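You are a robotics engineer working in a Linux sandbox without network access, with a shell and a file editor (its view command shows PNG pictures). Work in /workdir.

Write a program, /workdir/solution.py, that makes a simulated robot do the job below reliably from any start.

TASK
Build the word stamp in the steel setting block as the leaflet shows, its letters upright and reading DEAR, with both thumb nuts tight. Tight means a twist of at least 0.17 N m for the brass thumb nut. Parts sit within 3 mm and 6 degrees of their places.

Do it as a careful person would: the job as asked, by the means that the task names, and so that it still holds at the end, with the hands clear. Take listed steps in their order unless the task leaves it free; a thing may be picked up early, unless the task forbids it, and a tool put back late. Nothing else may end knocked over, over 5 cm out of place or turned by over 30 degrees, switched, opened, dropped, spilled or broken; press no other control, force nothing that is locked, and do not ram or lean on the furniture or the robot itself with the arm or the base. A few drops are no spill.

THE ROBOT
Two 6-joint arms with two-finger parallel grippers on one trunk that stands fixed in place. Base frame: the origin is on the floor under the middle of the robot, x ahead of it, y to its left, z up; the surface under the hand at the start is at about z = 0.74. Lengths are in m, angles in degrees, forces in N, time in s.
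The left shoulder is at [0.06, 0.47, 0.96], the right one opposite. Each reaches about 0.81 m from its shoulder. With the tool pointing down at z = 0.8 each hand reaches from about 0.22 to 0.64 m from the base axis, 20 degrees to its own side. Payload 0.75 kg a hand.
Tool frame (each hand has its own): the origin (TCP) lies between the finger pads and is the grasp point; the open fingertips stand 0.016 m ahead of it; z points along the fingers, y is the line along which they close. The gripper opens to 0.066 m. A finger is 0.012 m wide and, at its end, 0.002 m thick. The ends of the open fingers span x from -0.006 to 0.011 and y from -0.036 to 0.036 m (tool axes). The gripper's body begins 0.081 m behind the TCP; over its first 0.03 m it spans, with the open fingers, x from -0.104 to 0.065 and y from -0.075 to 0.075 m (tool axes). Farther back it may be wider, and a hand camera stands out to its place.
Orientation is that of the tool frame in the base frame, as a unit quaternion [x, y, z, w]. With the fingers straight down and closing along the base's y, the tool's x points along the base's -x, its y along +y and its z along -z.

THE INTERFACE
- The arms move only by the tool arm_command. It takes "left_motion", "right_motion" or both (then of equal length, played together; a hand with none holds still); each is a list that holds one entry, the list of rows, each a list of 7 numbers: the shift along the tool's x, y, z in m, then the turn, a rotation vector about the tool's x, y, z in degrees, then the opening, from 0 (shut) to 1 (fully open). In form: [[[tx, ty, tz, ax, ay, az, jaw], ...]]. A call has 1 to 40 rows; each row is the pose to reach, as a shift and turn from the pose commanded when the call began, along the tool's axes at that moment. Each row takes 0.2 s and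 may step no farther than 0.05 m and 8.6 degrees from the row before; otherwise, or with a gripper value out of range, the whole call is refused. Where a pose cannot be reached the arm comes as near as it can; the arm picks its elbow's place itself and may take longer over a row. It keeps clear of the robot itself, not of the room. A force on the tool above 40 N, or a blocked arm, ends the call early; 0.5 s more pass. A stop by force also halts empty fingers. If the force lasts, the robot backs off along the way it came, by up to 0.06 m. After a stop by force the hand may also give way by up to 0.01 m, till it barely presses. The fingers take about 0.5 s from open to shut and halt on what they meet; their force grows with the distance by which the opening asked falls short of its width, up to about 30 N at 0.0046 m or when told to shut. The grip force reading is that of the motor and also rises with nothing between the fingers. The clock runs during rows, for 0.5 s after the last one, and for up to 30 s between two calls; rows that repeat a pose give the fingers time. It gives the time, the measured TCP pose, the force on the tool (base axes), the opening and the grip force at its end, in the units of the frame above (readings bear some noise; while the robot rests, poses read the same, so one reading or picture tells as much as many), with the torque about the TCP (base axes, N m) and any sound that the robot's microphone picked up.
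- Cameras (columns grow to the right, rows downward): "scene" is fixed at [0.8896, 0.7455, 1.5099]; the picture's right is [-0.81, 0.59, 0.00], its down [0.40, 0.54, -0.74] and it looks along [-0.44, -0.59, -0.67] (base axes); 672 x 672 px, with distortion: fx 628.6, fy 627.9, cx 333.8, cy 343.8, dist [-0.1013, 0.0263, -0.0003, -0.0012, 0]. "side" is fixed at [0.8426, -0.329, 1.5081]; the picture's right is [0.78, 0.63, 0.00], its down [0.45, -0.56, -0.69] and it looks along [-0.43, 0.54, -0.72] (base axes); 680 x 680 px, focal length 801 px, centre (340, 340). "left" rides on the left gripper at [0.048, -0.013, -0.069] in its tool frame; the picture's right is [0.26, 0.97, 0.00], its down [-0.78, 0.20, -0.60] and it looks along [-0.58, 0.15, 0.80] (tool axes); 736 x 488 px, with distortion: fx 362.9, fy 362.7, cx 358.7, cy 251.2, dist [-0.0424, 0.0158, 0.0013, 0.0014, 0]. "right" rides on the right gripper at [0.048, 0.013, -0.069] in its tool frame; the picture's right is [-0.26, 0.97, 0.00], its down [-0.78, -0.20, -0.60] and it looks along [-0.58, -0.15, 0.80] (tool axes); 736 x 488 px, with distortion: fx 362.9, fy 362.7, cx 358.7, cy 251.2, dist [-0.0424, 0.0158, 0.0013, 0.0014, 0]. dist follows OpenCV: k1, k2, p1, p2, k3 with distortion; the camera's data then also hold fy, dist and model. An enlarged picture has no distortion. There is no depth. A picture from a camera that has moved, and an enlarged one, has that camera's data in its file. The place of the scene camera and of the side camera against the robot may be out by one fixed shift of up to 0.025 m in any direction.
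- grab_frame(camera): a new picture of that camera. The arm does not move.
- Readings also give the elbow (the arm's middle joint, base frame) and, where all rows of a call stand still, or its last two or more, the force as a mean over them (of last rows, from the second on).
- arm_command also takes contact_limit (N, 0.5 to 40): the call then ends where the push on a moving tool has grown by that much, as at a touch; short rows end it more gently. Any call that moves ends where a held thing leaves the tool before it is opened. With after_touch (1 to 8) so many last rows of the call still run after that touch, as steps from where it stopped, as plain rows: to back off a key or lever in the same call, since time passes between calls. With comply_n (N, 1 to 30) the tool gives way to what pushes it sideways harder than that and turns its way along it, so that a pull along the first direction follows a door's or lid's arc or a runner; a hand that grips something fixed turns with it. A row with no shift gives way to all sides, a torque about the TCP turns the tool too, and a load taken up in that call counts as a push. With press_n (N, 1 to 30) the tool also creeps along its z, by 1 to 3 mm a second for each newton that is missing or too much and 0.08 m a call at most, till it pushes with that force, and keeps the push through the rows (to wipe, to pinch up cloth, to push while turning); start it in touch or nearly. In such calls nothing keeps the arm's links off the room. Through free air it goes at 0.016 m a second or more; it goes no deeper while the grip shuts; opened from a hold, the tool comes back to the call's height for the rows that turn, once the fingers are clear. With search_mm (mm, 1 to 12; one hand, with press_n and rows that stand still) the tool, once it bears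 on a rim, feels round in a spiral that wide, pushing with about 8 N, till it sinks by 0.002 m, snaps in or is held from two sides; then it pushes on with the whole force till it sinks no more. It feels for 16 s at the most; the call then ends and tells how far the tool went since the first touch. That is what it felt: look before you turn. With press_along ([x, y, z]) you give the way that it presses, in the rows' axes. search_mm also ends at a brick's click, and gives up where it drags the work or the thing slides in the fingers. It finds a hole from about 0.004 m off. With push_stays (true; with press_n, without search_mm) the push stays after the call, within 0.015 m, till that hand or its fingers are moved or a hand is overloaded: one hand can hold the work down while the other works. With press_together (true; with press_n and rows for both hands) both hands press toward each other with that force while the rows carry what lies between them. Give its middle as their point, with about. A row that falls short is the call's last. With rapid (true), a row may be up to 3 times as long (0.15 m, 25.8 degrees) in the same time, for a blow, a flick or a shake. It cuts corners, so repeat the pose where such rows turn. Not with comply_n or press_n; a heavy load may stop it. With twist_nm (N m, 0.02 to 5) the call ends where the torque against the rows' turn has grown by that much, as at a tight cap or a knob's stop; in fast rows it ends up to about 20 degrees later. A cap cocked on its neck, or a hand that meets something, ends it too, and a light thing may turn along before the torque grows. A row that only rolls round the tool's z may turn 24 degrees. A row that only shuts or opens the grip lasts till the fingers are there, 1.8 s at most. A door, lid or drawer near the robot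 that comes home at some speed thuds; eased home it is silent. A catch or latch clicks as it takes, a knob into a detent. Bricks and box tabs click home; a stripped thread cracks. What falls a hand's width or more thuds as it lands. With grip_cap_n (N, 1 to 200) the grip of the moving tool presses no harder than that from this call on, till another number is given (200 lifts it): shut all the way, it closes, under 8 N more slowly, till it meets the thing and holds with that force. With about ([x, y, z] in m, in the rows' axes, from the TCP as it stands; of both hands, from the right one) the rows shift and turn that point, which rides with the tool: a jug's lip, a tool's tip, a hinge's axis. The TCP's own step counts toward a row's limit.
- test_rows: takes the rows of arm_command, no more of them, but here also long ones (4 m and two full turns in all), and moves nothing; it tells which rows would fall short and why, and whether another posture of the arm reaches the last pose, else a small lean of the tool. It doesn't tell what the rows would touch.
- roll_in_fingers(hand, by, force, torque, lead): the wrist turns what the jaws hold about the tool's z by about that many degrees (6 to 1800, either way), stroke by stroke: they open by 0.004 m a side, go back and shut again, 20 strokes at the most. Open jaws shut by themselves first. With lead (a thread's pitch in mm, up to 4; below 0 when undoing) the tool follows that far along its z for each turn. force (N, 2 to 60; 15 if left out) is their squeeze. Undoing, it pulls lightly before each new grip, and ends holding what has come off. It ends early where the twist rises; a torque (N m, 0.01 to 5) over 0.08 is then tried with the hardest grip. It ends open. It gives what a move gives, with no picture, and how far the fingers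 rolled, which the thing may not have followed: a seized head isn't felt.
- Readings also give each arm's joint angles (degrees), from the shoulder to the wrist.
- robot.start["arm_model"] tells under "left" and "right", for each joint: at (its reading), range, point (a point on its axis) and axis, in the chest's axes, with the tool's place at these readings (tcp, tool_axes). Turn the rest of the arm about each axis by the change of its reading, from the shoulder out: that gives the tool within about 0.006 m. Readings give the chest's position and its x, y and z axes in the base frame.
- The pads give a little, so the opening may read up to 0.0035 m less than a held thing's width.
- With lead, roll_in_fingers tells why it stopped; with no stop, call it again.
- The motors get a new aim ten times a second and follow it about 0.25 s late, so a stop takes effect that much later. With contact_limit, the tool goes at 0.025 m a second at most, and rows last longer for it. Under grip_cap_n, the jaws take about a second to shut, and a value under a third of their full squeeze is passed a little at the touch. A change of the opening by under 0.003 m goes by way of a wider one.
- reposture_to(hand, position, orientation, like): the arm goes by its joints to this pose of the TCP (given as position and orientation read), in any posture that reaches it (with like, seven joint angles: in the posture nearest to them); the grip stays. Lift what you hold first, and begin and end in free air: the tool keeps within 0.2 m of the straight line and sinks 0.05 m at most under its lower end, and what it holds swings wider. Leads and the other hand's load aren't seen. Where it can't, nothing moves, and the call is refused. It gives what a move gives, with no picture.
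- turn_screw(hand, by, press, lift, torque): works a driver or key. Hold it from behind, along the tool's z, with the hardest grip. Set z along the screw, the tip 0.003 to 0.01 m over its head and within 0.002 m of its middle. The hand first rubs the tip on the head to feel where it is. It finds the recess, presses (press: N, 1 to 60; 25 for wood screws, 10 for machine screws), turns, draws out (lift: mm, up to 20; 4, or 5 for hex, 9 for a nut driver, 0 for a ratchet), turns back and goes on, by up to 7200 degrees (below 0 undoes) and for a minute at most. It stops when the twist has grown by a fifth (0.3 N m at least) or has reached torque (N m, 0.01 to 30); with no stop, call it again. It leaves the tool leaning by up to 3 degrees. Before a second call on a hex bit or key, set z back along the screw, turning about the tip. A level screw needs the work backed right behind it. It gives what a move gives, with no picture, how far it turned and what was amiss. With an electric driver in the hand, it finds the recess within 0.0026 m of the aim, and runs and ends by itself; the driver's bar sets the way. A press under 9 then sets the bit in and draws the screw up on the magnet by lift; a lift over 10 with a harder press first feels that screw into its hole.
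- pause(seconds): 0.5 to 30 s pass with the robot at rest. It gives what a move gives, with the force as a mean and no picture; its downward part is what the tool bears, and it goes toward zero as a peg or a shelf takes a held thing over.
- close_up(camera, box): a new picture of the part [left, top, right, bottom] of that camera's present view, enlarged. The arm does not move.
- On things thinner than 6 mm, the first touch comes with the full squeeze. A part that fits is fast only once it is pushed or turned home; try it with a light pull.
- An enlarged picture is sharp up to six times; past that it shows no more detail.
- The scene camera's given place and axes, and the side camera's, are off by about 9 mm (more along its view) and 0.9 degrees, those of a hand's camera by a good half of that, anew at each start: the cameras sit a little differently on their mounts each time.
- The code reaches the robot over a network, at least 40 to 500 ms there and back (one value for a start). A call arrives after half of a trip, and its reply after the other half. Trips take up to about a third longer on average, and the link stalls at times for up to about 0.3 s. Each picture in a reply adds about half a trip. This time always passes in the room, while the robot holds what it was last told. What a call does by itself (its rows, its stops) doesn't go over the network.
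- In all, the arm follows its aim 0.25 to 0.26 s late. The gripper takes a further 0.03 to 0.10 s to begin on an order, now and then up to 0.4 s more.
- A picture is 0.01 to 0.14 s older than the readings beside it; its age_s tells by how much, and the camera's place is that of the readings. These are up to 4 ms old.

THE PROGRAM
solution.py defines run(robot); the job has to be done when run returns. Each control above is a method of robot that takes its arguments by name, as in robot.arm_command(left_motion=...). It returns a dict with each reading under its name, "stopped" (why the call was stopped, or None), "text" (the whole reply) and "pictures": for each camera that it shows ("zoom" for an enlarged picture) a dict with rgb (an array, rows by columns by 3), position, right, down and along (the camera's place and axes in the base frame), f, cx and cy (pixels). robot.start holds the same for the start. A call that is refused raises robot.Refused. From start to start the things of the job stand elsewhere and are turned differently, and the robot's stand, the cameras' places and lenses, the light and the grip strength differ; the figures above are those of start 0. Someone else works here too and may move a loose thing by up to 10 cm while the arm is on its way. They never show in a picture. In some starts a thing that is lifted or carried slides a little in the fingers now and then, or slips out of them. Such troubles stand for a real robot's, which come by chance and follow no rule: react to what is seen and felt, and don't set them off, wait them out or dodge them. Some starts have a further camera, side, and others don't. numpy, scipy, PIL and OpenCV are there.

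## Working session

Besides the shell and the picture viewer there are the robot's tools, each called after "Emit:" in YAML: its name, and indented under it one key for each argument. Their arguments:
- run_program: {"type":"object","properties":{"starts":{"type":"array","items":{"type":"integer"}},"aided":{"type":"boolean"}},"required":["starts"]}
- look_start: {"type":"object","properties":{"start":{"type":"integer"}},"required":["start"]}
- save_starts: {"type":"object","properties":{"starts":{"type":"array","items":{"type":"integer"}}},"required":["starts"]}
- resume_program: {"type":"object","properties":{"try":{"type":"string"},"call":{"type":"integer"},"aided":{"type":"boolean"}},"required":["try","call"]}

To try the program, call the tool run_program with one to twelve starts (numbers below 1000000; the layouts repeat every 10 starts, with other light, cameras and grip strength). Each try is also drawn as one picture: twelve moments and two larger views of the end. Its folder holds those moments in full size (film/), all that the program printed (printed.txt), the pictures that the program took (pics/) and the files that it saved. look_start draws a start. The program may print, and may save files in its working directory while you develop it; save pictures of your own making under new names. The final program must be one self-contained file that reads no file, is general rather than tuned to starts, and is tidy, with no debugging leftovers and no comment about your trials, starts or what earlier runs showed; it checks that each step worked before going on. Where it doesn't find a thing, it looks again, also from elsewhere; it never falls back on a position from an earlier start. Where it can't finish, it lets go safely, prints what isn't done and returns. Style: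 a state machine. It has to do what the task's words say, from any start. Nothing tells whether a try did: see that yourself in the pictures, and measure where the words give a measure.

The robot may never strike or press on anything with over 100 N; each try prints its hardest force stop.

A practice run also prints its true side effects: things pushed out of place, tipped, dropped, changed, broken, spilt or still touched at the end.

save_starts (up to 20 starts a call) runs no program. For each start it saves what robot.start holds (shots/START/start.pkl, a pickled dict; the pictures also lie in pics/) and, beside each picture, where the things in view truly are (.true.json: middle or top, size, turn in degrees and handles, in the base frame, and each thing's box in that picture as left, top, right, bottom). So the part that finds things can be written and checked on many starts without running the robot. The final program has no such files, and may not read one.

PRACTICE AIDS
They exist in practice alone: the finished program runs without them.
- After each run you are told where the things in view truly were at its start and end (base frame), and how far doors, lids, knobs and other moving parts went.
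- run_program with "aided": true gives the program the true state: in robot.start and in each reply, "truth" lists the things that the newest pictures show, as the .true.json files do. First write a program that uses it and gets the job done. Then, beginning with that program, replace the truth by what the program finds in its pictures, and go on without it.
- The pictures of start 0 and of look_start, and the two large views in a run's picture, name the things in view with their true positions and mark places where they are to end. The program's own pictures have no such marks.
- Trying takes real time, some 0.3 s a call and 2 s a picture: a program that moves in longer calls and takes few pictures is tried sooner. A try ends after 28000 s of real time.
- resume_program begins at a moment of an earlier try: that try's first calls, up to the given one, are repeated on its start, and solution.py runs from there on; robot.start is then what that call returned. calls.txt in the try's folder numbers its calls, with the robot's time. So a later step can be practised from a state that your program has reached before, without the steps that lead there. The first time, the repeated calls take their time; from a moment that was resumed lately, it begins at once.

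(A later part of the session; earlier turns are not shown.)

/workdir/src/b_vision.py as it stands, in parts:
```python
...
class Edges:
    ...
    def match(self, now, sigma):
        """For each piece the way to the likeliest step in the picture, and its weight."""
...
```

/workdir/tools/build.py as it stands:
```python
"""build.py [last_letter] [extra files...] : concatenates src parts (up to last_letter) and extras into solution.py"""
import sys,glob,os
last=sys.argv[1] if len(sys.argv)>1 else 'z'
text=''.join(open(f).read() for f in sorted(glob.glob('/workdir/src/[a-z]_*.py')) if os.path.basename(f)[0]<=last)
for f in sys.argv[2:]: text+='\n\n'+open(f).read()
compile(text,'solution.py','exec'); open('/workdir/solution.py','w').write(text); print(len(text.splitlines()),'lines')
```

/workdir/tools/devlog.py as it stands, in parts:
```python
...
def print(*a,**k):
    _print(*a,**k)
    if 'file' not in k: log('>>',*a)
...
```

Emit:
run_program:
  starts: [159,163,164,166,168,170,171,177]
  aided: true

```text
start 159: the program ran to its end; ended at 1374 s after 673 calls; force stops 0; side effects: none; picture: runs/047_start159/film.png
truly, at the start (base frame, m): steel setting block middle [0.455, 0.17, 0.748], turned -90.0 degrees; letter frame middle [0.369, 0.102, 0.765], turned -89.0 degrees; letter block middle [0.516, 0.213, 0.756], turned -138.0 degrees; letter block middle [0.376, 0.332, 0.756], turned 151.0 degrees; letter block middle [0.418, 0.02, 0.756], turned -170.0 degrees; letter block middle [0.491, 0.293, 0.756], turned 28.0 degrees; red stamp handle middle [0.307, 0.214, 0.768], turned -98.0 degrees; brass thumb nut middle [0.383, -0.03, 0.747], turned 19.0 degrees; brass thumb nut middle [0.489, 0.012, 0.747], turned -103.0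 degrees; white end cap middle [0.315, -0.115, 0.75], turned 90.0 degrees; teal cipher disc middle [0.39, -0.105, 0.746], turned 12.0 degrees; yellow cipher disc middle [0.47, -0.105, 0.746], turned 137.0 degrees; red cipher disc middle [0.39, -0.185, 0.746], turned -176.0 degrees; steel knurled nut middle [0.312, -0.19, 0.747], turned 90.0 degrees; purple cipher disc middle [0.47, -0.185, 0.746], turned -82.0 degrees; stamp leaflet middle [0.367, 0.587, 0.873], turned -94.0 degrees
truly, at the end (base frame, m): steel setting block middle [0.455, 0.17, 0.748], turned -90.0 degrees; letter frame middle [0.455, 0.171, 0.775], turned -91.0 degrees; letter block middle [0.456, 0.203, 0.763], turned -91.0 degrees; letter block middle [0.455, 0.181, 0.763], turned -91.0 degrees; letter block middle [0.455, 0.16, 0.763], turned -91.0 degrees; letter block middle [0.454, 0.138, 0.763], turned -91.0 degrees; red stamp handle middle [0.455, 0.171, 0.807], turned -91.0 degrees; brass thumb nut middle [0.454, 0.117, 0.795], turned 143.0 degrees; brass thumb nut middle [0.456, 0.225, 0.795], turned 161.0 degrees; used-up tape core middle [0.545, 0.32, 0.749], turned 90.0 degrees; tape spool middle [0.617, 0.162, 0.784], turned 160.0 degrees; tape roll middle [0.621, 0.16, 0.783], turned 160.0 degrees; tape dispenser middle [0.618, 0.162, 0.768], turned 160.0 degrees; black pen middle [0.632, 0.246, 0.745], turned 22.0 degrees; colored pencil middle [0.621, 0.077, 0.827], turned 89.0 degrees; pen cap middle [0.654, 0.191, 0.745], turned 22.0 degrees
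truly, parts that move: ink pad lid turns from 0 (shut) to 178 (open) degrees: 178 at the start, 178 to 178 on the way, 178 at the end
The frame is put in place.
The letter D is put in place.
The letter E is put in place.
The letter A is put in place.
The letter R is put in place.
The handle is put in place.
The first nut is put in place.
The first nut is run down.
The second nut is put in place.
The twist on the second nut reads 0.17 N m.
The second nut is made snug.
The twist on the first nut reads 0.28 N m.
The first nut is tightened.
The twist on the second nut reads 0.30 N m.
The second nut is tightened.

start 163: the program ran to its end; ended at 1311 s after 728 calls; force stops 0; side effects: none; picture: runs/047_start163/film.png
truly, at the start (base frame, m): steel setting block middle [0.485, 0.053, 0.748], turned -107.0 degrees; letter frame middle [0.391, 0.09, 0.765], turned -86.0 degrees; letter block middle [0.406, -0.097, 0.756], turned 71.0 degrees; letter block middle [0.438, 0.228, 0.756], turned -71.0 degrees; letter block middle [0.301, 0.188, 0.756], turned -160.0 degrees; letter block middle [0.491, 0.183, 0.756], turned 107.0 degrees; red stamp handle middle [0.309, 0.091, 0.768], turned 79.0 degrees; brass thumb nut middle [0.356, -0.07, 0.747], turned 106.0 degrees; brass thumb nut middle [0.351, -0.132, 0.747], turned 167.0 degrees; white end cap middle [0.315, -0.215, 0.75], turned 90.0 degrees; teal cipher disc middle [0.39, -0.205, 0.746], turned 12.0 degrees; yellow cipher disc middle [0.47, -0.205, 0.746], turned 137.0 degrees; steel knurled nut middle [0.312, -0.29, 0.747], turned 90.0 degrees; red cipher disc middle [0.39, -0.285, 0.746], turned -176.0 degrees; pencil middle [0.621, -0.039, 0.827], turned 91.0 degrees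; colored pencil middle [0.621, -0.031, 0.826], turned 90.0 degrees
truly, at the end (base frame, m): steel setting block middle [0.457, 0.079, 0.748], turned -106.0 degrees; letter frame middle [0.457, 0.079, 0.775], turned 74.0 degrees; letter block middle [0.466, 0.11, 0.763], turned -106.0 degrees; letter block middle [0.46, 0.089, 0.763], turned -107.0 degrees; letter block middle [0.454, 0.069, 0.763], turned -107.0 degrees; letter block middle [0.448, 0.048, 0.763], turned -106.0 degrees; red stamp handle middle [0.457, 0.079, 0.807], turned -107.0 degrees; brass thumb nut middle [0.442, 0.027, 0.795], turned -99.0 degrees; brass thumb nut middle [0.472, 0.131, 0.795], turned -119.0 degrees; colored pencil middle [0.621, -0.023, 0.827], turned 89.0 degrees; tape spool middle [0.617, 0.062, 0.784], turned 160.0 degrees; tape roll middle [0.621, 0.06, 0.783], turned 160.0 degrees; colored pencil middle [0.621, -0.031, 0.826], turned 90.0 degrees; pencil middle [0.621, -0.039, 0.827], turned 91.0 degrees; tape dispenser middle [0.618, 0.062, 0.768], turned 160.0 degrees; pencil pot middle [0.639, -0.031, 0.788], turned 90.0 degrees
truly, parts that move: ink pad lid turns from 0 (shut) to 178 (open) degrees: 178 at the start, 178 to 178 on the way, 178 at the end
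The frame is put in place.
The letter D is put in place.
The letter E is put in place.
The letter A is put in place.
The letter R is put in place.
The handle is put in place.
The first nut is put in place.
The first nut is run down.
The second nut is put in place.
The twist on the second nut reads 0.23 N m.
The second nut is made snug.
The twist on the first nut reads 0.26 N m.
The first nut is tightened.
The twist on the second nut reads 0.32 N m.
The second nut is tightened.

start 164: the program ran to its end; ended at 1277 s after 700 calls; force stops 0; side effects: none; picture: runs/047_start164/film.png
truly, at the start (base frame, m): steel setting block middle [0.497, 0.081, 0.748], turned -88.0 degrees; letter frame middle [0.393, 0.024, 0.765], turned -94.0 degrees; letter block middle [0.516, -0.073, 0.756], turned 40.0 degrees; letter block middle [0.369, 0.183, 0.756], turned 25.0 degrees; letter block middle [0.292, 0.137, 0.756], turned -59.0 degrees; letter block middle [0.374, 0.137, 0.756], turned 114.0 degrees; red stamp handle middle [0.312, 0.034, 0.768], turned 63.0 degrees; brass thumb nut middle [0.327, -0.171, 0.747], turned 82.0 degrees; brass thumb nut middle [0.459, -0.1, 0.747], turned 84.0 degrees; white end cap middle [0.315, -0.215, 0.75], turned 90.0 degrees; teal cipher disc middle [0.39, -0.205, 0.746], turned 12.0 degrees; yellow cipher disc middle [0.47, -0.205, 0.746], turned 137.0 degrees; steel knurled nut middle [0.312, -0.29, 0.747], turned 90.0 degrees; red cipher disc middle [0.39, -0.285, 0.746], turned -176.0 degrees; purple cipher disc middle [0.47, -0.285, 0.746], turned -82.0 degrees; pencil middle [0.621, -0.04, 0.827], turned 91.0 degrees
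truly, at the end (base frame, m): steel setting block middle [0.47, 0.103, 0.748], turned -88.0 degrees; letter frame middle [0.47, 0.103, 0.775], turned -89.0 degrees; letter block middle [0.47, 0.135, 0.763], turned -89.0 degrees; letter block middle [0.47, 0.114, 0.763], turned -89.0 degrees; letter block middle [0.471, 0.092, 0.763], turned -89.0 degrees; letter block middle [0.471, 0.071, 0.763], turned -89.0 degrees; red stamp handle middle [0.471, 0.103, 0.807], turned 91.0 degrees; brass thumb nut middle [0.469, 0.157, 0.795], turned -81.0 degrees; brass thumb nut middle [0.472, 0.049, 0.795], turned 102.0 degrees; tape spool middle [0.617, 0.061, 0.784], turned 160.0 degrees; tape roll middle [0.621, 0.06, 0.783], turned 160.0 degrees; colored pencil middle [0.621, -0.023, 0.827], turned 89.0 degrees; tape dispenser middle [0.618, 0.061, 0.768], turned 160.0 degrees; colored pencil middle [0.621, -0.031, 0.826], turned 90.0 degrees; pencil middle [0.621, -0.04, 0.827], turned 91.0 degrees; eraser middle [0.637, 0.013, 0.749], turned 146.0 degrees
truly, parts that move: ink pad lid turns from 0 (shut) to 178 (open) degrees: 178 at the start, 178 to 178 on the way, 178 at the end
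The frame is put in place.
pick: the letter D is not where it was
The letter D is put in place.
The letter E is put in place.
The letter A is put in place.
The letter R is put in place.
The handle is put in place.
The first nut is put in place.
The first nut is run down.
The second nut is put in place.
The twist on the second nut reads 0.20 N m.
The second nut is made snug.
The twist on the first nut reads 0.27 N m.
The first nut is tightened.
The twist on the second nut reads 0.29 N m.
The second nut is tightened.

start 166: the program ran to its end; ended at 1403 s after 658 calls; force stops 0; side effects: none; picture: runs/047_start166/film.png
truly, at the start (base frame, m): steel setting block middle [0.474, 0.081, 0.748], turned -65.0 degrees; letter frame middle [0.366, 0.163, 0.765], turned -89.0 degrees; letter block middle [0.318, -0.09, 0.756], turned 80.0 degrees; letter block middle [0.312, 0.153, 0.756], turned -144.0 degrees; letter block middle [0.311, 0.249, 0.756], turned -99.0 degrees; letter block middle [0.501, 0.249, 0.756], turned -115.0 degrees; red stamp handle middle [0.292, 0.038, 0.768], turned -107.0 degrees; brass thumb nut middle [0.368, -0.029, 0.747], turned 172.0 degrees; brass thumb nut middle [0.318, -0.163, 0.747], turned -78.0 degrees; used-up tape core middle [0.545, 0.22, 0.749], turned 90.0 degrees; stamp leaflet middle [0.387, 0.502, 0.873], turned -90.0 degrees; ink pad lid middle [0.571, 0.31, 0.743], turned to 178.0 degrees (shut 0.0, open 178.0); white end cap middle [0.315, -0.215, 0.75], turned 90.0 degrees; teal cipher disc middle [0.39, -0.205, 0.746], turned 12.0 degrees; black pen middle [0.632, 0.146, 0.745], turned 22.0 degrees; tape spool middle [0.617, 0.062, 0.784], turned 160.0 degrees
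truly, at the end (base frame, m): steel setting block middle [0.447, 0.105, 0.748], turned -66.0 degrees; letter frame middle [0.447, 0.105, 0.775], turned -66.0 degrees; letter block middle [0.434, 0.135, 0.763], turned -66.0 degrees; letter block middle [0.442, 0.115, 0.763], turned -67.0 degrees; letter block middle [0.451, 0.095, 0.763], turned -66.0 degrees; letter block middle [0.46, 0.076, 0.763], turned -66.0 degrees; red stamp handle middle [0.447, 0.105, 0.807], turned -66.0 degrees; brass thumb nut middle [0.469, 0.056, 0.795], turned -147.0 degrees; brass thumb nut middle [0.425, 0.154, 0.795], turned -10.0 degrees; used-up tape core middle [0.545, 0.22, 0.749], turned 90.0 degrees; tape spool middle [0.617, 0.062, 0.784], turned 160.0 degrees; tape roll middle [0.621, 0.06, 0.783], turned 160.0 degrees; black pen middle [0.632, 0.146, 0.745], turned 22.0 degrees; ink pad lid middle [0.571, 0.31, 0.743], turned to 178.0 degrees (shut 0.0, open 178.0); tape dispenser middle [0.618, 0.062, 0.768], turned 160.0 degrees; colored pencil middle [0.621, -0.023, 0.827], turned 89.0 degrees
truly, parts that move: ink pad lid turns from 0 (shut) to 178 (open) degrees: 178 at the start, 178 to 178 on the way, 178 at the end
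The frame is put in place.
The letter D is put in place.
The letter E is put in place.
The letter A is put in place.
The letter R is put in place.
The handle is put in place.
The first nut is put in place.
The first nut is run down.
The second nut is put in place.
The twist on the second nut reads 0.15 N m.
The second nut is made snug.
The twist on the first nut reads 0.34 N m.
The first nut is tightened.
The twist on the second nut reads 0.36 N m.
The second nut is tightened.

start 168: the program ran to its end; ended at 1371 s after 679 calls; force stops 0; side effects: none; picture: runs/047_start168/film.png
truly, at the start (base frame, m): steel setting block middle [0.426, 0.14, 0.748], turned -123.0 degrees; letter frame middle [0.292, -0.003, 0.765], turned -77.0 degrees; letter block middle [0.395, 0.329, 0.756], turned 22.0 degrees; letter block middle [0.503, 0.303, 0.756], turned -89.0 degrees; letter block middle [0.32, 0.335, 0.756], turned -1.0 degrees; letter block middle [0.418, 0.258, 0.756], turned 48.0 degrees; red stamp handle middle [0.299, 0.215, 0.768], turned -84.0 degrees; brass thumb nut middle [0.412, 0.015, 0.747], turned -77.0 degrees; brass thumb nut middle [0.517, -0.003, 0.747], turned 36.0 degrees; white end cap middle [0.315, -0.115, 0.75], turned 90.0 degrees; teal cipher disc middle [0.39, -0.105, 0.746], turned 12.0 degrees; stamp leaflet middle [0.367, 0.595, 0.873], turned -91.0 degrees; steel knurled nut middle [0.312, -0.19, 0.747], turned 90.0 degrees; yellow cipher disc middle [0.47, -0.105, 0.746], turned 137.0 degrees; red cipher disc middle [0.39, -0.185, 0.746], turned -176.0 degrees; used-up tape core middle [0.545, 0.32, 0.749], turned 90.0 degrees
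truly, at the end (base frame, m): steel setting block middle [0.426, 0.14, 0.748], turned -123.0 degrees; letter frame middle [0.426, 0.14, 0.775], turned -124.0 degrees; letter block middle [0.443, 0.167, 0.763], turned -124.0 degrees; letter block middle [0.432, 0.149, 0.763], turned -124.0 degrees; letter block middle [0.42, 0.131, 0.763], turned -124.0 degrees; letter block middle [0.408, 0.113, 0.763], turned -124.0 degrees; red stamp handle middle [0.426, 0.14, 0.807], turned -124.0 degrees; brass thumb nut middle [0.396, 0.095, 0.795], turned -40.0 degrees; brass thumb nut middle [0.456, 0.185, 0.795], turned -48.0 degrees; tape spool middle [0.617, 0.161, 0.784], turned 160.0 degrees; tape roll middle [0.621, 0.16, 0.783], turned 160.0 degrees; used-up tape core middle [0.545, 0.32, 0.749], turned 90.0 degrees; tape dispenser middle [0.618, 0.161, 0.768], turned 160.0 degrees; colored pencil middle [0.621, 0.077, 0.827], turned 89.0 degrees; colored pencil middle [0.621, 0.069, 0.826], turned 90.0 degrees; pencil middle [0.621, 0.06, 0.827], turned 91.0 degrees
truly, parts that move: ink pad lid turns from 0 (shut) to 178 (open) degrees: 178 at the start, 178 to 178 on the way, 178 at the end
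The frame is put in place.
The letter D is put in place.
The letter E is put in place.
The letter A is put in place.
The letter R is put in place.
The handle is put in place.
The first nut is put in place.
The first nut is run down.
The second nut is put in place.
The twist on the second nut reads 0.18 N m.
The second nut is made snug.
The twist on the first nut reads 0.27 N m.
The first nut is tightened.
The twist on the second nut reads 0.33 N m.
The second nut is tightened.

start 170: the program ran to its end; ended at 1364 s after 804 calls; force stops 0; side effects: none; picture: runs/047_start170/film.png
truly, at the start (base frame, m): steel setting block middle [0.481, 0.105, 0.748], turned -102.0 degrees; letter frame middle [0.368, 0.099, 0.765], turned 87.0 degrees; letter block middle [0.478, 0.227, 0.756], turned -171.0 degrees; letter block middle [0.331, -0.166, 0.756], turned -86.0 degrees; letter block middle [0.314, 0.216, 0.756], turned 6.0 degrees; letter block middle [0.297, -0.02, 0.756], turned -150.0 degrees; red stamp handle middle [0.493, -0.062, 0.768], turned 17.0 degrees; brass thumb nut middle [0.442, -0.136, 0.747], turned -88.0 degrees; brass thumb nut middle [0.289, 0.085, 0.747], turned -176.0 degrees; stamp leaflet middle [0.39, 0.479, 0.873], turned -90.0 degrees; used-up tape core middle [0.545, 0.22, 0.749], turned 90.0 degrees; white end cap middle [0.315, -0.215, 0.75], turned 90.0 degrees; ink pad lid middle [0.571, 0.31, 0.743], turned to 178.0 degrees (shut 0.0, open 178.0); teal cipher disc middle [0.39, -0.205, 0.746], turned 12.0 degrees; yellow cipher disc middle [0.47, -0.205, 0.746], turned 137.0 degrees; tape spool middle [0.617, 0.061, 0.784], turned 160.0 degrees
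truly, at the end (base frame, m): steel setting block middle [0.472, 0.112, 0.748], turned -102.0 degrees; letter frame middle [0.472, 0.112, 0.775], turned 77.0 degrees; letter block middle [0.479, 0.144, 0.763], turned -103.0 degrees; letter block middle [0.474, 0.123, 0.763], turned -103.0 degrees; letter block middle [0.47, 0.101, 0.763], turned -103.0 degrees; letter block middle [0.465, 0.081, 0.763], turned -103.0 degrees; red stamp handle middle [0.472, 0.112, 0.807], turned 77.0 degrees; brass thumb nut middle [0.484, 0.165, 0.795], turned 81.0 degrees; brass thumb nut middle [0.46, 0.06, 0.795], turned 177.0 degrees; used-up tape core middle [0.545, 0.22, 0.749], turned 90.0 degrees; tape spool middle [0.617, 0.061, 0.784], turned 160.0 degrees; tape roll middle [0.621, 0.06, 0.783], turned 160.0 degrees; black pen middle [0.632, 0.146, 0.745], turned 22.0 degrees; tape dispenser middle [0.618, 0.061, 0.768], turned 160.0 degrees; ink pad lid middle [0.571, 0.31, 0.743], turned to 178.0 degrees (shut 0.0, open 178.0); pen cap middle [0.654, 0.091, 0.745], turned 22.0 degrees
truly, parts that move: ink pad lid turns from 0 (shut) to 178 (open) degrees: 178 at the start, 178 to 178 on the way, 178 at the end
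The frame is put in place.
The letter D is put in place.
The letter E is put in place.
The letter A is put in place.
The letter R is put in place.
The handle is put in place.
The first nut is put in place.
The first nut is run down.
The second nut is put in place.
The twist on the second nut reads 0.17 N m.
The second nut is made snug.
The twist on the first nut reads 0.30 N m.
The first nut is tightened.
The twist on the second nut reads 0.34 N m.
The second nut is tightened.

start 171: the program ran to its end; ended at 1622 s after 751 calls; force stops 0; side effects: none; picture: runs/047_start171/film.png
truly, at the start (base frame, m): steel setting block middle [0.456, 0.107, 0.748], turned -94.0 degrees; letter frame middle [0.28, -0.066, 0.765], turned -71.0 degrees; letter block middle [0.45, -0.036, 0.756], turned 113.0 degrees; letter block middle [0.439, 0.237, 0.756], turned -27.0 degrees; letter block middle [0.49, 0.248, 0.756], turned -174.0 degrees; letter block middle [0.44, 0.286, 0.756], turned -19.0 degrees; red stamp handle middle [0.308, 0.11, 0.768], turned -100.0 degrees; brass thumb nut middle [0.319, 0.267, 0.747], turned -33.0 degrees; brass thumb nut middle [0.372, 0.214, 0.747], turned -50.0 degrees; stamp leaflet middle [0.378, 0.535, 0.873], turned -89.0 degrees; teal cipher disc middle [0.39, -0.155, 0.746], turned 12.0 degrees; white end cap middle [0.315, -0.165, 0.75], turned 90.0 degrees; yellow cipher disc middle [0.47, -0.155, 0.746], turned 137.0 degrees; used-up tape core middle [0.545, 0.27, 0.749], turned 90.0 degrees; pencil middle [0.621, 0.01, 0.827], turned 91.0 degrees; ink pad lid middle [0.571, 0.36, 0.743], turned to 178.0 degrees (shut 0.0, open 178.0)
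truly, at the end (base frame, m): steel setting block middle [0.457, 0.106, 0.748], turned -95.0 degrees; letter frame middle [0.457, 0.107, 0.775], turned -95.0 degrees; letter block middle [0.459, 0.139, 0.763], turned -95.0 degrees; letter block middle [0.458, 0.117, 0.763], turned -94.0 degrees; letter block middle [0.456, 0.096, 0.763], turned -95.0 degrees; letter block middle [0.454, 0.075, 0.763], turned -95.0 degrees; red stamp handle middle [0.456, 0.107, 0.807], turned -95.0 degrees; brass thumb nut middle [0.461, 0.16, 0.795], turned 84.0 degrees; brass thumb nut middle [0.452, 0.053, 0.795], turned 158.0 degrees; used-up tape core middle [0.545, 0.27, 0.749], turned 90.0 degrees; tape spool middle [0.617, 0.111, 0.784], turned 160.0 degrees; tape roll middle [0.621, 0.11, 0.783], turned 160.0 degrees; tape dispenser middle [0.618, 0.111, 0.768], turned 160.0 degrees; black pen middle [0.632, 0.196, 0.745], turned 22.0 degrees; colored pencil middle [0.621, 0.027, 0.827], turned 89.0 degrees; colored pencil middle [0.621, 0.019, 0.826], turned 90.0 degrees
truly, parts that move: ink pad lid turns from 0 (shut) to 178 (open) degrees: 178 at the start, 178 to 178 on the way, 178 at the end
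insert: the left arm was stopped: stopped in row 12 (left hand): the held thing left the tool; the commanded pose is now the measured one
insert: the left arm was stopped: stopped in row 13 (left hand): the held thing left the tool; the commanded pose is now the measured one
The frame is put in place.
The letter D is put in place.
The letter E is put in place.
The letter A is put in place.
The letter R is put in place.
The handle is put in place.
insert: the left arm was stopped: stopped in row 9 (left hand): the held thing left the tool; the commanded pose is now the measured one
insert: the left arm was stopped: stopped in row 11 (left hand): the held thing left the tool; the commanded pose is now the measured one
The first nut is put in place.
The first nut is run down.
The second nut is put in place.
The twist on the second nut reads 0.19 N m.
The second nut is made snug.
The twist on the first nut reads 0.32 N m.
The first nut is tightened.
The twist on the second nut reads 0.33 N m.
The second nut is tightened.

start 177: the program ran to its end; ended at 1240 s after 670 calls; force stops 0; side effects: none; picture: runs/047_start177/film.png
truly, at the start (base frame, m): steel setting block middle [0.484, 0.0, 0.748], turned 73.0 degrees; letter frame middle [0.376, -0.012, 0.765], turned -85.0 degrees; letter block middle [0.367, -0.132, 0.756], turned 178.0 degrees; letter block middle [0.457, 0.168, 0.756], turned -2.0 degrees; letter block middle [0.357, 0.22, 0.756], turned 70.0 degrees; letter block middle [0.32, 0.022, 0.756], turned -90.0 degrees; red stamp handle middle [0.298, 0.153, 0.768], turned 98.0 degrees; brass thumb nut middle [0.374, 0.097, 0.747], turned -16.0 degrees; brass thumb nut middle [0.293, -0.093, 0.747], turned 112.0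 degrees; white end cap middle [0.315, -0.215, 0.75], turned 90.0 degrees; teal cipher disc middle [0.39, -0.205, 0.746], turned 12.0 degrees; yellow cipher disc middle [0.47, -0.205, 0.746], turned 137.0 degrees; steel knurled nut middle [0.312, -0.29, 0.747], turned 90.0 degrees; red cipher disc middle [0.39, -0.285, 0.746], turned -176.0 degrees; purple cipher disc middle [0.47, -0.285, 0.746], turned -82.0 degrees; pencil middle [0.621, -0.039, 0.827], turned 91.0 degrees
truly, at the end (base frame, m): steel setting block middle [0.456, 0.018, 0.748], turned 73.0 degrees; letter frame middle [0.456, 0.017, 0.775], turned -108.0 degrees; letter block middle [0.465, 0.048, 0.763], turned -108.0 degrees; letter block middle [0.459, 0.028, 0.763], turned -108.0 degrees; letter block middle [0.452, 0.007, 0.763], turned -108.0 degrees; letter block middle [0.446, -0.013, 0.763], turned -108.0 degrees; red stamp handle middle [0.456, 0.018, 0.807], turned -108.0 degrees; brass thumb nut middle [0.472, 0.069, 0.795], turned 148.0 degrees; brass thumb nut middle [0.439, -0.034, 0.795], turned -158.0 degrees; pencil middle [0.621, -0.039, 0.827], turned 91.0 degrees; colored pencil middle [0.621, -0.023, 0.827], turned 90.0 degrees; colored pencil middle [0.621, -0.031, 0.826], turned 90.0 degrees; yellow cipher disc middle [0.47, -0.205, 0.746], turned 137.0 degrees; teal cipher disc middle [0.39, -0.205, 0.746], turned 12.0 degrees; pencil pot middle [0.639, -0.031, 0.788], turned 90.0 degrees; tape spool middle [0.617, 0.062, 0.784], turned 160.0 degrees
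truly, parts that move: ink pad lid turns from 0 (shut) to 178 (open) degrees: 178 at the start, 178 to 178 on the way, 178 at the end
The frame is put in place.
The letter D is put in place.
The letter E is put in place.
The letter A is put in place.
The letter R is put in place.
The handle is put in place.
The first nut is put in place.
The first nut is run down.
The second nut is put in place.
The twist on the second nut reads 0.15 N m.
The second nut is made snug.
The twist on the first nut reads 0.26 N m.
The first nut is tightened.
The twist on the second nut reads 0.38 N m.
The second nut is tightened.
```

```bash
cd /workdir; python tools/build.py z; cat > tools/aud.py <<'E'
import sys,re
for run in sys.argv[1:]:
    print('==',run[-3:]); cur=None; line=''
    for l in open(run+'/audit.txt'):
        m=re.match(r'(\S+) (\w+) q5 (\S+) T (\S+) g (\S+) nut (\S+) handle (\S+)',l)
        if not m: print('?',l.rstrip()); continue
        tag,nut,q,T,g,a,h=m.groups()
        if tag in('pinch','AUDIT0'):
            if line: print(line)
            line='%s %s g%s:'%(tag,nut,g); a0=None
        if a=='None': line+=' %d/?'%round(float(T)*100); continue
        a=float(a)-(float(h) if h!='None' else 0)
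        if a0 is None: a0=a; line+=' [%.0f]'%((a+180)%360-180)
        line+=' %d/%d'%(round(float(T)*100),round(((a0-a)+30)%360-30))
    print(line)
E
python tools/aud.py runs/047_start* | cut -c1-260
```

```text
2305 lines
== 159
pinch second g21: [173] -2/0 8/29 12/275 17/281
pinch first g21: [-130] -7/0 9/28 8/293 15/310 8/314
pinch first g20: [-85] -1/0 7/5 18/9 14/14 17/19 21/25 20/29 25/34 28/39
pinch second g21: [-107] -3/0 20/0 24/1 17/1 16/1 10/1 8/1 24/1 30/1
AUDIT0 first g21: [-124] -1/0 6/1 7/1 2/1 8/1 5/1 3/1 6/1 12/1 10/1 10/0 15/0 17/1 15/1 14/1
AUDIT0 second g21: [-109] -1/0 5/-1 13/-1 7/-1 10/-1 16/-1 17/-1 20/-1 23/-1 18/-1 23/-1 24/-1 22/-1 17/-1 28/-1
== 163
pinch second g26: [-84] 0/0 7/223 13/254 14/259 12/264 23/268
pinch first g26: [14] -4/0 8/111 15/284 10/289 7/303
pinch first g26: [70] 1/0 11/4 13/9 12/14 15/19 14/24 16/28 15/33 13/37 12/38 11/38 20/39 17/43 22/48 22/53 22/58 24/61 24/66 26/70
pinch second g26: [8] -5/0 14/-1 32/-1
AUDIT0 first g26: [-1] 1/0 12/0 24/0 22/1 26/2 24/3 30/3 25/4 30/5 32/6 33/7 29/8 32/9 26/10 34/11
AUDIT0 second g26: [8] 0/0 7/0 5/0 6/-1 9/-1 18/0 22/0 22/0 32/0 33/0 28/0 28/0 20/0 26/0 18/0
== 164
pinch second g28: [-28] -1/0 8/296 11/313
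pinch second g28: [18] 3/0 20/4
pinch first g28: [115] 0/0 13/222 11/229 12/235 13/241 19/247 21/253 20/259 24/265 26/271 27/275
pinch second g28: [14] 1/0 29/1
AUDIT0 first g28: [-160] 2/0 9/0 20/0 24/2 26/3 27/4 26/5 24/6 26/7 22/8 27/9 26/10 28/11 26/12 27/12
AUDIT0 second g28: [14] 0/0 5/1 20/1 29/1 26/0 29/1 34/1 34/1 31/2 28/2 30/2 29/2 26/2 24/3 19/3
== 166
pinch second g33: [-52] 1/0 11/246 14/250
pinch first g33: [-25] -1/0 8/99 8/206 12/295
pinch first g33: [23] -4/0 8/5 9/11 12/47 10/53 12/59 16/65 16/70 20/76 22/82 21/87 27/92 34/98
pinch second g33: [59] -4/0 26/1 13/1 18/1 36/2
AUDIT0 first g33: [-75] -2/0 11/0 25/1 27/1 26/2 32/3 31/4 35/5 38/6
AUDIT0 second g33: [58] -3/0 9/1 17/1 26/1 24/1 18/1 13/1 13/1 11/1 9/1 7/1 26/1 22/1 30/2 35/2
== 168
pinch second g27: [-26] -7/0 18/256
pinch first g27: [80] 0/0 9/46 8/98 8/223 12/278 11/285 9/291 10/297 11/315
pinch first g28: [125] 5/0 17/5 12/10 23/15 18/20 23/25 24/30 25/35 27/39
pinch second g27: [78] 0/0 13/0 33/0
AUDIT0 first g28: [86] -4/0 15/0 26/0 16/1 20/1 18/2 20/2 10/2 15/3 15/3 12/2 11/3 6/2 8/2 14/2
AUDIT0 second g27: [78] -3/0 9/0 9/0 9/0 14/0 16/0 25/0 24/0 27/0 25/0 34/1 32/1 30/2 31/2 30/2
== 170
pinch second g21: [79] 3/0
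pinch second g21: [-72] -3/0
pinch second g21: [138] 0/0 9/119 17/137
pinch first g21: [1] -5/0 11/12 10/17 8/23 11/29 8/34 11/40 13/45 9/51 9/56 18/95 14/99 15/105 20/111 22/116 12/122 14/133 21/138 7/156 11/168 11/175 12/181 13/187 8/199 10/206 8/212 14/218 16/224 13/231 9/237 23/240 21/241 14/241 7/245 12/249 15/249 11/253 8/
pinch first g21: [102] -4/0 19/0 30/0
pinch second g21: [5] 1/0 8/1 17/1 34/1
AUDIT0 first g21: [101] 3/0 9/-1 15/-1 21/-1 23/-1 20/-1 23/0 30/0 32/0 33/0 26/1 26/1 20/1 18/1 23/1
AUDIT0 second g21: [5] -5/0 5/0 6/0 9/0 5/1 8/1 12/1 11/1 14/1 20/1 21/1 25/1 32/1 27/1 26/1
== 171
pinch second g33: [66] -2/0 7/5 8/47 7/65 7/153 19/245
pinch first g33: [-164] -1/0 7/168 14/258 9/269 20/286 23/292 32/297
pinch second g33: [-180] -5/0 33/0
AUDIT0 first g33: [-101] -4/0 11/0 29/1 28/2 28/3 32/5 37/6
AUDIT0 second g33: [-180] 3/0 16/0 20/0 26/0 29/1 40/1
== 177
pinch second g32: [-43] -3/0
pinch second g32: [21] -6/0 10/64 15/70
pinch first g32: [-175] 1/0 8/10 8/189 9/207 17/225 15/231 17/237 22/243 17/249 24/255 24/260 26/266 26/272 24/278
pinch second g32: [-49] -5/0 10/0 20/-1 38/0
AUDIT0 first g32: [-94] -1/0 13/0 20/-1 29/1 23/2 29/3 32/4 31/5 34/7 30/8 32/9 36/10
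AUDIT0 second g32: [-49] 2/0 13/0 22/0 19/0 20/0 16/0 15/0 13/0 19/0 19/0 26/0 31/1 34/1 28/1 36/1
```

```bash
cd /workdir; python tools/aud.py runs/047_start170 | grep -A1 "pinch first" | fold -w 220; awk '/The second nut is made snug/{f=1} f' runs/047_start170/log.txt | grep -v "^   #" | grep -E "roll|wound|tight|==|sector|move" | cut -c1-170 | head -90
```

```text
pinch first g21: [1] -5/0 11/12 10/17 8/23 11/29 8/34 11/40 13/45 9/51 9/56 18/95 14/99 15/105 20/111 22/116 12/122 14/133 21/138 7/156 11/168 11/175 12/181 13/187 8/199 10/206 8/212 14/218 16/224 13/231 9/237 23/240 21/
241 14/241 7/245 12/249 15/249 11/253 8/259
pinch first g21: [102] -4/0 19/0 30/0
pinch second g21: [5] 1/0 8/1 17/1 34/1
== CHOOSE second nut at 572 cpu 116
  move first nut left hold [  -1.9    -3.29   20.77 -120.      1.07] -> frame [-54.    0.   37.6   0.    0.    0. ]
== SCREW first nut at 572 cpu 117
     sight setting block ok 0.99,0.93/0.80 moved [ 0.2  -0.11  0.17 -0.17  0.04 -0.01]
     sight setting block ok 0.97,0.94/0.80 moved [ 0.15  0.03 -0.04  0.03  0.05  0.12]
      sector [ 153.65 -156.35]
      sector [ 153.65 -156.35]
      roll q5 153 twist -0.042 T -0.021 Fz 0 h 1.36 lvl 1.4 astray [-0.2 -0.3 -3.1] lag [-0.73 -0.33] bias [-0.03  0.15 -0.14 -0.01  0.28] 
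     sight first nut ok 0.87,0.86/1.00 moved [-0.55  0.22  0.48  0.18 -0.15 -0.  ]
      roll q5 153 twist -0.028 T -0.003 Fz 1 h 1.44 lvl 1.4 astray [-0.6  0.4  3.9] lag [-0.79  0.18] bias [-0.04  0.15  0.24 -0.04 -0.12] 
      roll q5 154 twist -0.014 T -0.025 Fz 1 h 1.44 lvl 1.4 astray [ 0.4 -0.1 -1.4] lag [-0.93 -0.2 ] bias [-0.07  0.15  0.25 -0.03 -0.13] 
     sight first nut ok 0.84,0.80/1.00 moved [-0.36  0.02  0.39  0.2  -0.16  0.  ]
      wound h 1.50 turns 5.20 gap 1.34 astray [ 0.4 -0.1 -1.3] handle frame [-0.3  -0.17 27.92 -0.31  0.15  0.02] block [475.47 112.01  77.65]
      roll* q5 148 twist 0.063 T 0.024 Fz 8 h 1.50 lvl -1.4 astray [ 0.3 -0.  -2. ] lag [-0.53 -0.48] 
      roll* q5 143 twist 0.070 T 0.110 Fz 3 h 1.48 lvl -1.4 astray [ 0.3 -0.1 -2.2] lag [-0.54 -0.02] 
      roll* q5 137 twist 0.085 T 0.101 Fz 2 h 1.47 lvl -1.4 astray [ 0.4 -0.1 -2.2] lag [-0.53 -0.09] 
      roll* q5 131 twist 0.074 T 0.081 Fz 6 h 1.45 lvl -1.4 astray [ 0.2 -0.1 -2.3] lag [-0.47 -0.19] 
      roll* q5 125 twist 0.085 T 0.113 Fz 10 h 1.43 lvl -1.4 astray [ 0.2  0.  -2.3] lag [-0.53  0.03] 
      roll* q5 120 twist 0.087 T 0.082 Fz 5 h 1.42 lvl -1.4 astray [ 0.4  0.3 -2.2] lag [-0.46 -0.22] 
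      roll* q5 114 twist 0.087 T 0.113 Fz 7 h 1.40 lvl -1.4 astray [ 0.5  0.4 -2.2] lag [-0.51  0.03] 
      roll* q5 108 twist 0.102 T 0.131 Fz 4 h 1.39 lvl -1.4 astray [ 0.2  0.1 -2.2] lag [-0.38 -0.34] 
      roll* q5 102 twist 0.077 T 0.093 Fz 8 h 1.37 lvl -1.4 astray [ 0.1  0.4 -2.4] lag [-0.4  -0.08] 
      roll* q5 97 twist 0.114 T 0.090 Fz 4 h 1.35 lvl -1.4 astray [ 0.3  0.1 -2.4] lag [-0.31 -0.3 ] 
      roll* q5 78 twist 0.019 T 0.044 Fz 7 h 1.34 lvl -1.4 astray [ 0.4  0.3 -3.6] lag [-0.37 -0.25] 
      roll* q5 61 twist 0.070 T 0.047 Fz 2 h 1.29 lvl -1.4 astray [ 0.8  0.2 -3.3] lag [-0.63  0.23] 
      roll* q5 44 twist 0.159 T 0.182 Fz 1 h 1.24 lvl -1.4 astray [ 0.4 -0.5 -3.4] lag [-0.75 -0.12] 
      roll* q5 38 twist 0.152 T 0.145 Fz 0 h 1.19 lvl -1.4 astray [ 0.2 -0.4 -3.4] lag [-0.71 -0.42] 
      roll* q5 32 twist 0.131 T 0.154 Fz 6 h 1.18 lvl -1.4 astray [ 0.5 -0.4 -3.3] lag [-0.66 -0.43] 
      roll* q5 26 twist 0.145 T 0.195 Fz -1 h 1.16 lvl -1.4 astray [ 0.3 -0.4 -3.3] lag [-0.76 -0.15] 
      roll* q5 20 twist 0.164 T 0.215 Fz 5 h 1.14 lvl -1.4 astray [ 0.4 -0.3 -3.7] lag [-0.78 -0.38] 
      roll* q5 14 twist 0.158 T 0.116 Fz 6 h 1.13 lvl -1.4 astray [ 0.1 -0.2 -3.7] lag [-0.71 -0.55] 
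      roll* q5 8 twist 0.079 T 0.053 Fz 0 h 1.11 lvl -1.4 astray [ 0.2 -0.4 -3.4] lag [-0.86 -0.07] 
      roll* q5 2 twist 0.120 T 0.139 Fz 2 h 1.09 lvl -1.4 astray [ 0.2 -0.3 -3.3] lag [-1.23  0.36] 
      roll* q5 -3 twist 0.203 T 0.214 Fz -2 h 1.08 lvl -1.4 astray [-0.6 -0.4 -2.5] lag [-1.16 -0.35] 
      roll* q5 -10 twist 0.072 T 0.054 Fz 3 h 1.06 lvl -1.4 astray [-0.3 -0.1 -3.3] lag [-1.13 -0.44] 
      roll* q5 -17 twist 0.061 T 0.014 Fz 0 h 1.04 lvl -1.4 astray [-0.3 -0.  -3.2] lag [-1.06 -0.49] 
      roll* q5 -23 twist 0.065 T 0.074 Fz 4 h 1.02 lvl -1.4 astray [-0.2 -0.2 -3.6] lag [-0.95 -0.67] 
      roll* q5 -29 twist 0.074 T 0.059 Fz 4 h 1.01 lvl -1.4 astray [-0.1 -0.2 -3.7] lag [-0.89 -0.55] 
      roll* q5 -34 twist 0.121 T 0.110 Fz 2 h 0.99 lvl -1.4 astray [-0.  -0.3 -3.5] lag [-1.02 -0.18] 
      roll* q5 -41 twist 0.105 T 0.106 Fz 1 h 0.98 lvl -1.4 astray [-0.  -0.  -3.3] lag [-1.02 -0.38] 
      roll* q5 -47 twist 0.110 T 0.116 Fz 2 h 0.96 lvl -1.4 astray [-0.  -0.1 -3.3] lag [-0.97 -0.47] 
      roll* q5 -53 twist 0.136 T 0.134 Fz 1 h 0.94 lvl -1.4 astray [-0.1 -0.2 -3.4] lag [-0.93 -0.51] 
      roll* q5 -59 twist 0.098 T 0.064 Fz 0 h 0.92 lvl -1.4 astray [-0.1 -0.6 -2.9] lag [-1.09 -0.  ] 
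      roll* q5 -66 twist 0.089 T 0.076 Fz 1 h 0.91 lvl -1.4 astray [-0.1 -0.2 -3.2] lag [-0.94 -0.67] 
      roll* q5 -72 twist 0.076 T 0.096 Fz 2 h 0.89 lvl -1.4 astray [-0.3 -0.5 -3.2] lag [-0.93 -0.41] 
      roll* q5 -78 twist 0.119 T 0.083 Fz 2 h 0.87 lvl -1.4 astray [-0.3 -0.  -3.4] lag [-0.98 -0.31] 
      roll* q5 -84 twist 0.113 T 0.140 Fz 2 h 0.85 lvl -1.4 astray [-0.3  0.1 -3.4] lag [-0.92 -0.54] 
      roll* q5 -90 twist 0.101 T 0.162 Fz 5 h 0.84 lvl -1.4 astray [-0.4  0.  -3.5] lag [-0.88 -0.52] 
      roll* q5 -97 twist 0.107 T 0.131 Fz -0 h 0.82 lvl -1.4 astray [-0.4  0.1 -3.3] lag [-0.87 -0.45] 
      roll* q5 -103 twist 0.103 T 0.088 Fz 3 h 0.80 lvl -1.4 astray [-0.5 -0.1 -3.2] lag [-0.91 -0.31] 
      roll* q5 -108 twist 0.198 T 0.231 Fz 0 h 0.79 lvl -1.4 astray [-0.6  0.5 -2.7] lag [-0.89 -0.35] 
      roll* q5 -115 twist 0.125 T 0.209 Fz -1 h 0.77 lvl -1.4 astray [-0.9  0.3 -2.8] lag [-0.89 -0.34] 
      roll* q5 -121 twist 0.117 T 0.138 Fz 1 h 0.75 lvl -1.4 astray [-1.4  0.4 -2.8] lag [-0.94 -0.21] 
      roll* q5 -128 twist 0.089 T 0.074 Fz 2 h 0.73 lvl -1.4 astray [-1.3  0.5 -3. ] lag [-1.03 -0.21] 
      roll* q5 -134 twist 0.081 T 0.117 Fz 0 h 0.72 lvl -1.4 astray [-1.4  0.8 -3.1] lag [-0.92 -0.63] 
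      roll* q5 -140 twist 0.126 T 0.153 Fz 6 h 0.70 lvl -1.4 astray [-0.4  0.5 -3.4] lag [-0.8  -0.68] 
      roll* q5 -146 twist 0.114 T 0.108 Fz 5 h 0.68 lvl -1.4 astray [-0.4  0.4 -3.5] lag [-0.71 -0.66] 
      roll* q5 -152 twist 0.092 T 0.077 Fz 1 h 0.67 lvl -1.4 astray [-0.3  0.5 -3.1] lag [-0.82 -0.2 ] 
      roll q5 154 twist -0.005 T -0.037 Fz 0 h 0.65 lvl 0.6 astray [-0.3  0.5 -2.9] lag [-0.96 -0.44] bias [-0.1   0.15  0.13  0.01  0.14] 
     sight first nut ok 0.87,0.85/1.00 moved [ 0.31 -0.01  1.13  0.07  0.37 -0.  ]
      roll q5 154 twist -0.008 T -0.043 Fz -1 h 0.91 lvl 0.9 astray [ 1.2  0.6 -0.4] lag [-1.13 -0.56] bias [-0.09  0.15  0.01  0.05  0.15] 
     sight first nut ok 0.85,0.85/1.00 moved [ 0.1  -0.09  0.73  0.01  0.2   0.  ]
      wound h 1.05 turns 6.05 gap 0.89 astray [ 1.2  0.5 -0.5] handle frame [-0.3  -0.18 27.92 -0.31  0.15  0.02] block [475.4  112.07  77.63]
      roll* q5 150 twist 0.182 T 0.187 Fz 0 h 1.05 lvl -0.4 astray [-0.4  0.1 -0.7] lag [-1.15 -0.4 ] 
      roll* q5 144 twist 0.209 T 0.297 Fz 0 h 1.04 lvl -0.4 astray [ 0.6 -0.  -0.5] lag [-1.17 -0.2 ] 
      tightened to 0.27 loose 150
>> The first nut is tightened.
== CHOOSE first nut at 684 cpu 122
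  move second nut left hold [  -3.29   -1.9    20.77 -150.      1.07] -> frame [54.   0.  37.6  0.   0.   0. ]
== SCREW second nut at 684 cpu 122
     sight setting block ok 0.90,0.90/0.82 moved [-0.29 -0.04  0.34 -0.15 -0.16  0.56]
     sight setting block ok 0.89,0.78/0.60 moved [-0.29 -0.04  0.4  -0.16 -0.05  0.4 ]
      sector [  -7.05 -157.05]
      sector [  -7.05 -157.05]
      roll q5 -7 twist -0.036 T 0.003 Fz -0 h 0.51 lvl 0.5 astray [-0.6  0.9 -1.4] lag [-0.69 -0.48] bias [ 0.08 -0.18  0.09 -0.05 -0.08] 
     sight second nut ok 0.80,0.76/1.00 moved [ 0.01 -0.02  0.25 -0.33  0.02 -0.  ]
      wound h 0.60 turns 6.41 gap 0.77 astray [-0.6  1.  -1.6] handle frame [-0.27 -0.18 27.88 -0.32  0.15 -0.01] block [475.39 112.36  77.38]
      roll* q5 -12 twist 0.061 T 0.082 Fz 4 h 0.60 lvl -2.1 astray [ 0.4  0.7 -1.8] lag [-0.29 -0.35] 
      roll* q5 -17 twist 0.104 T 0.174 Fz 3 h 0.59 lvl -2.1 astray [ 0.9  0.7 -1.9] lag [-0.33 -0.29] 
      roll* q5 -21 twist 0.242 T 0.336 Fz 4 h 0.57 lvl -2.1 astray [ 1.2  0.3 -2.1] lag [-0.37 -0.26] 
      tightened to 0.27 loose 6
>> The second nut is tightened.
== CHOOSE second nut at 708 cpu 125
  move second nut left hold [  -3.29   -1.9    20.77 -150.      1.07] -> frame [54.   0.  37.6  0.   0.   0. ]
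== INSPECT second nut at 708 cpu 125
     sight setting block ok 0.96,0.95/0.74 moved [-0.11 -0.57 -0.29  0.05 -0.05  0.92]
== RETREAT second nut at 709 cpu 126
     sight setting block ok 0.99,0.93/0.80 moved [ 0.02 -0.33  0.16 -0.1   0.13  0.51]
     sight setting block ok 0.97,0.88/0.83 moved [ 0.24 -0.12 -0.04  0.09  0.09  0.41]
      sector [ 153.52 -156.48]
```

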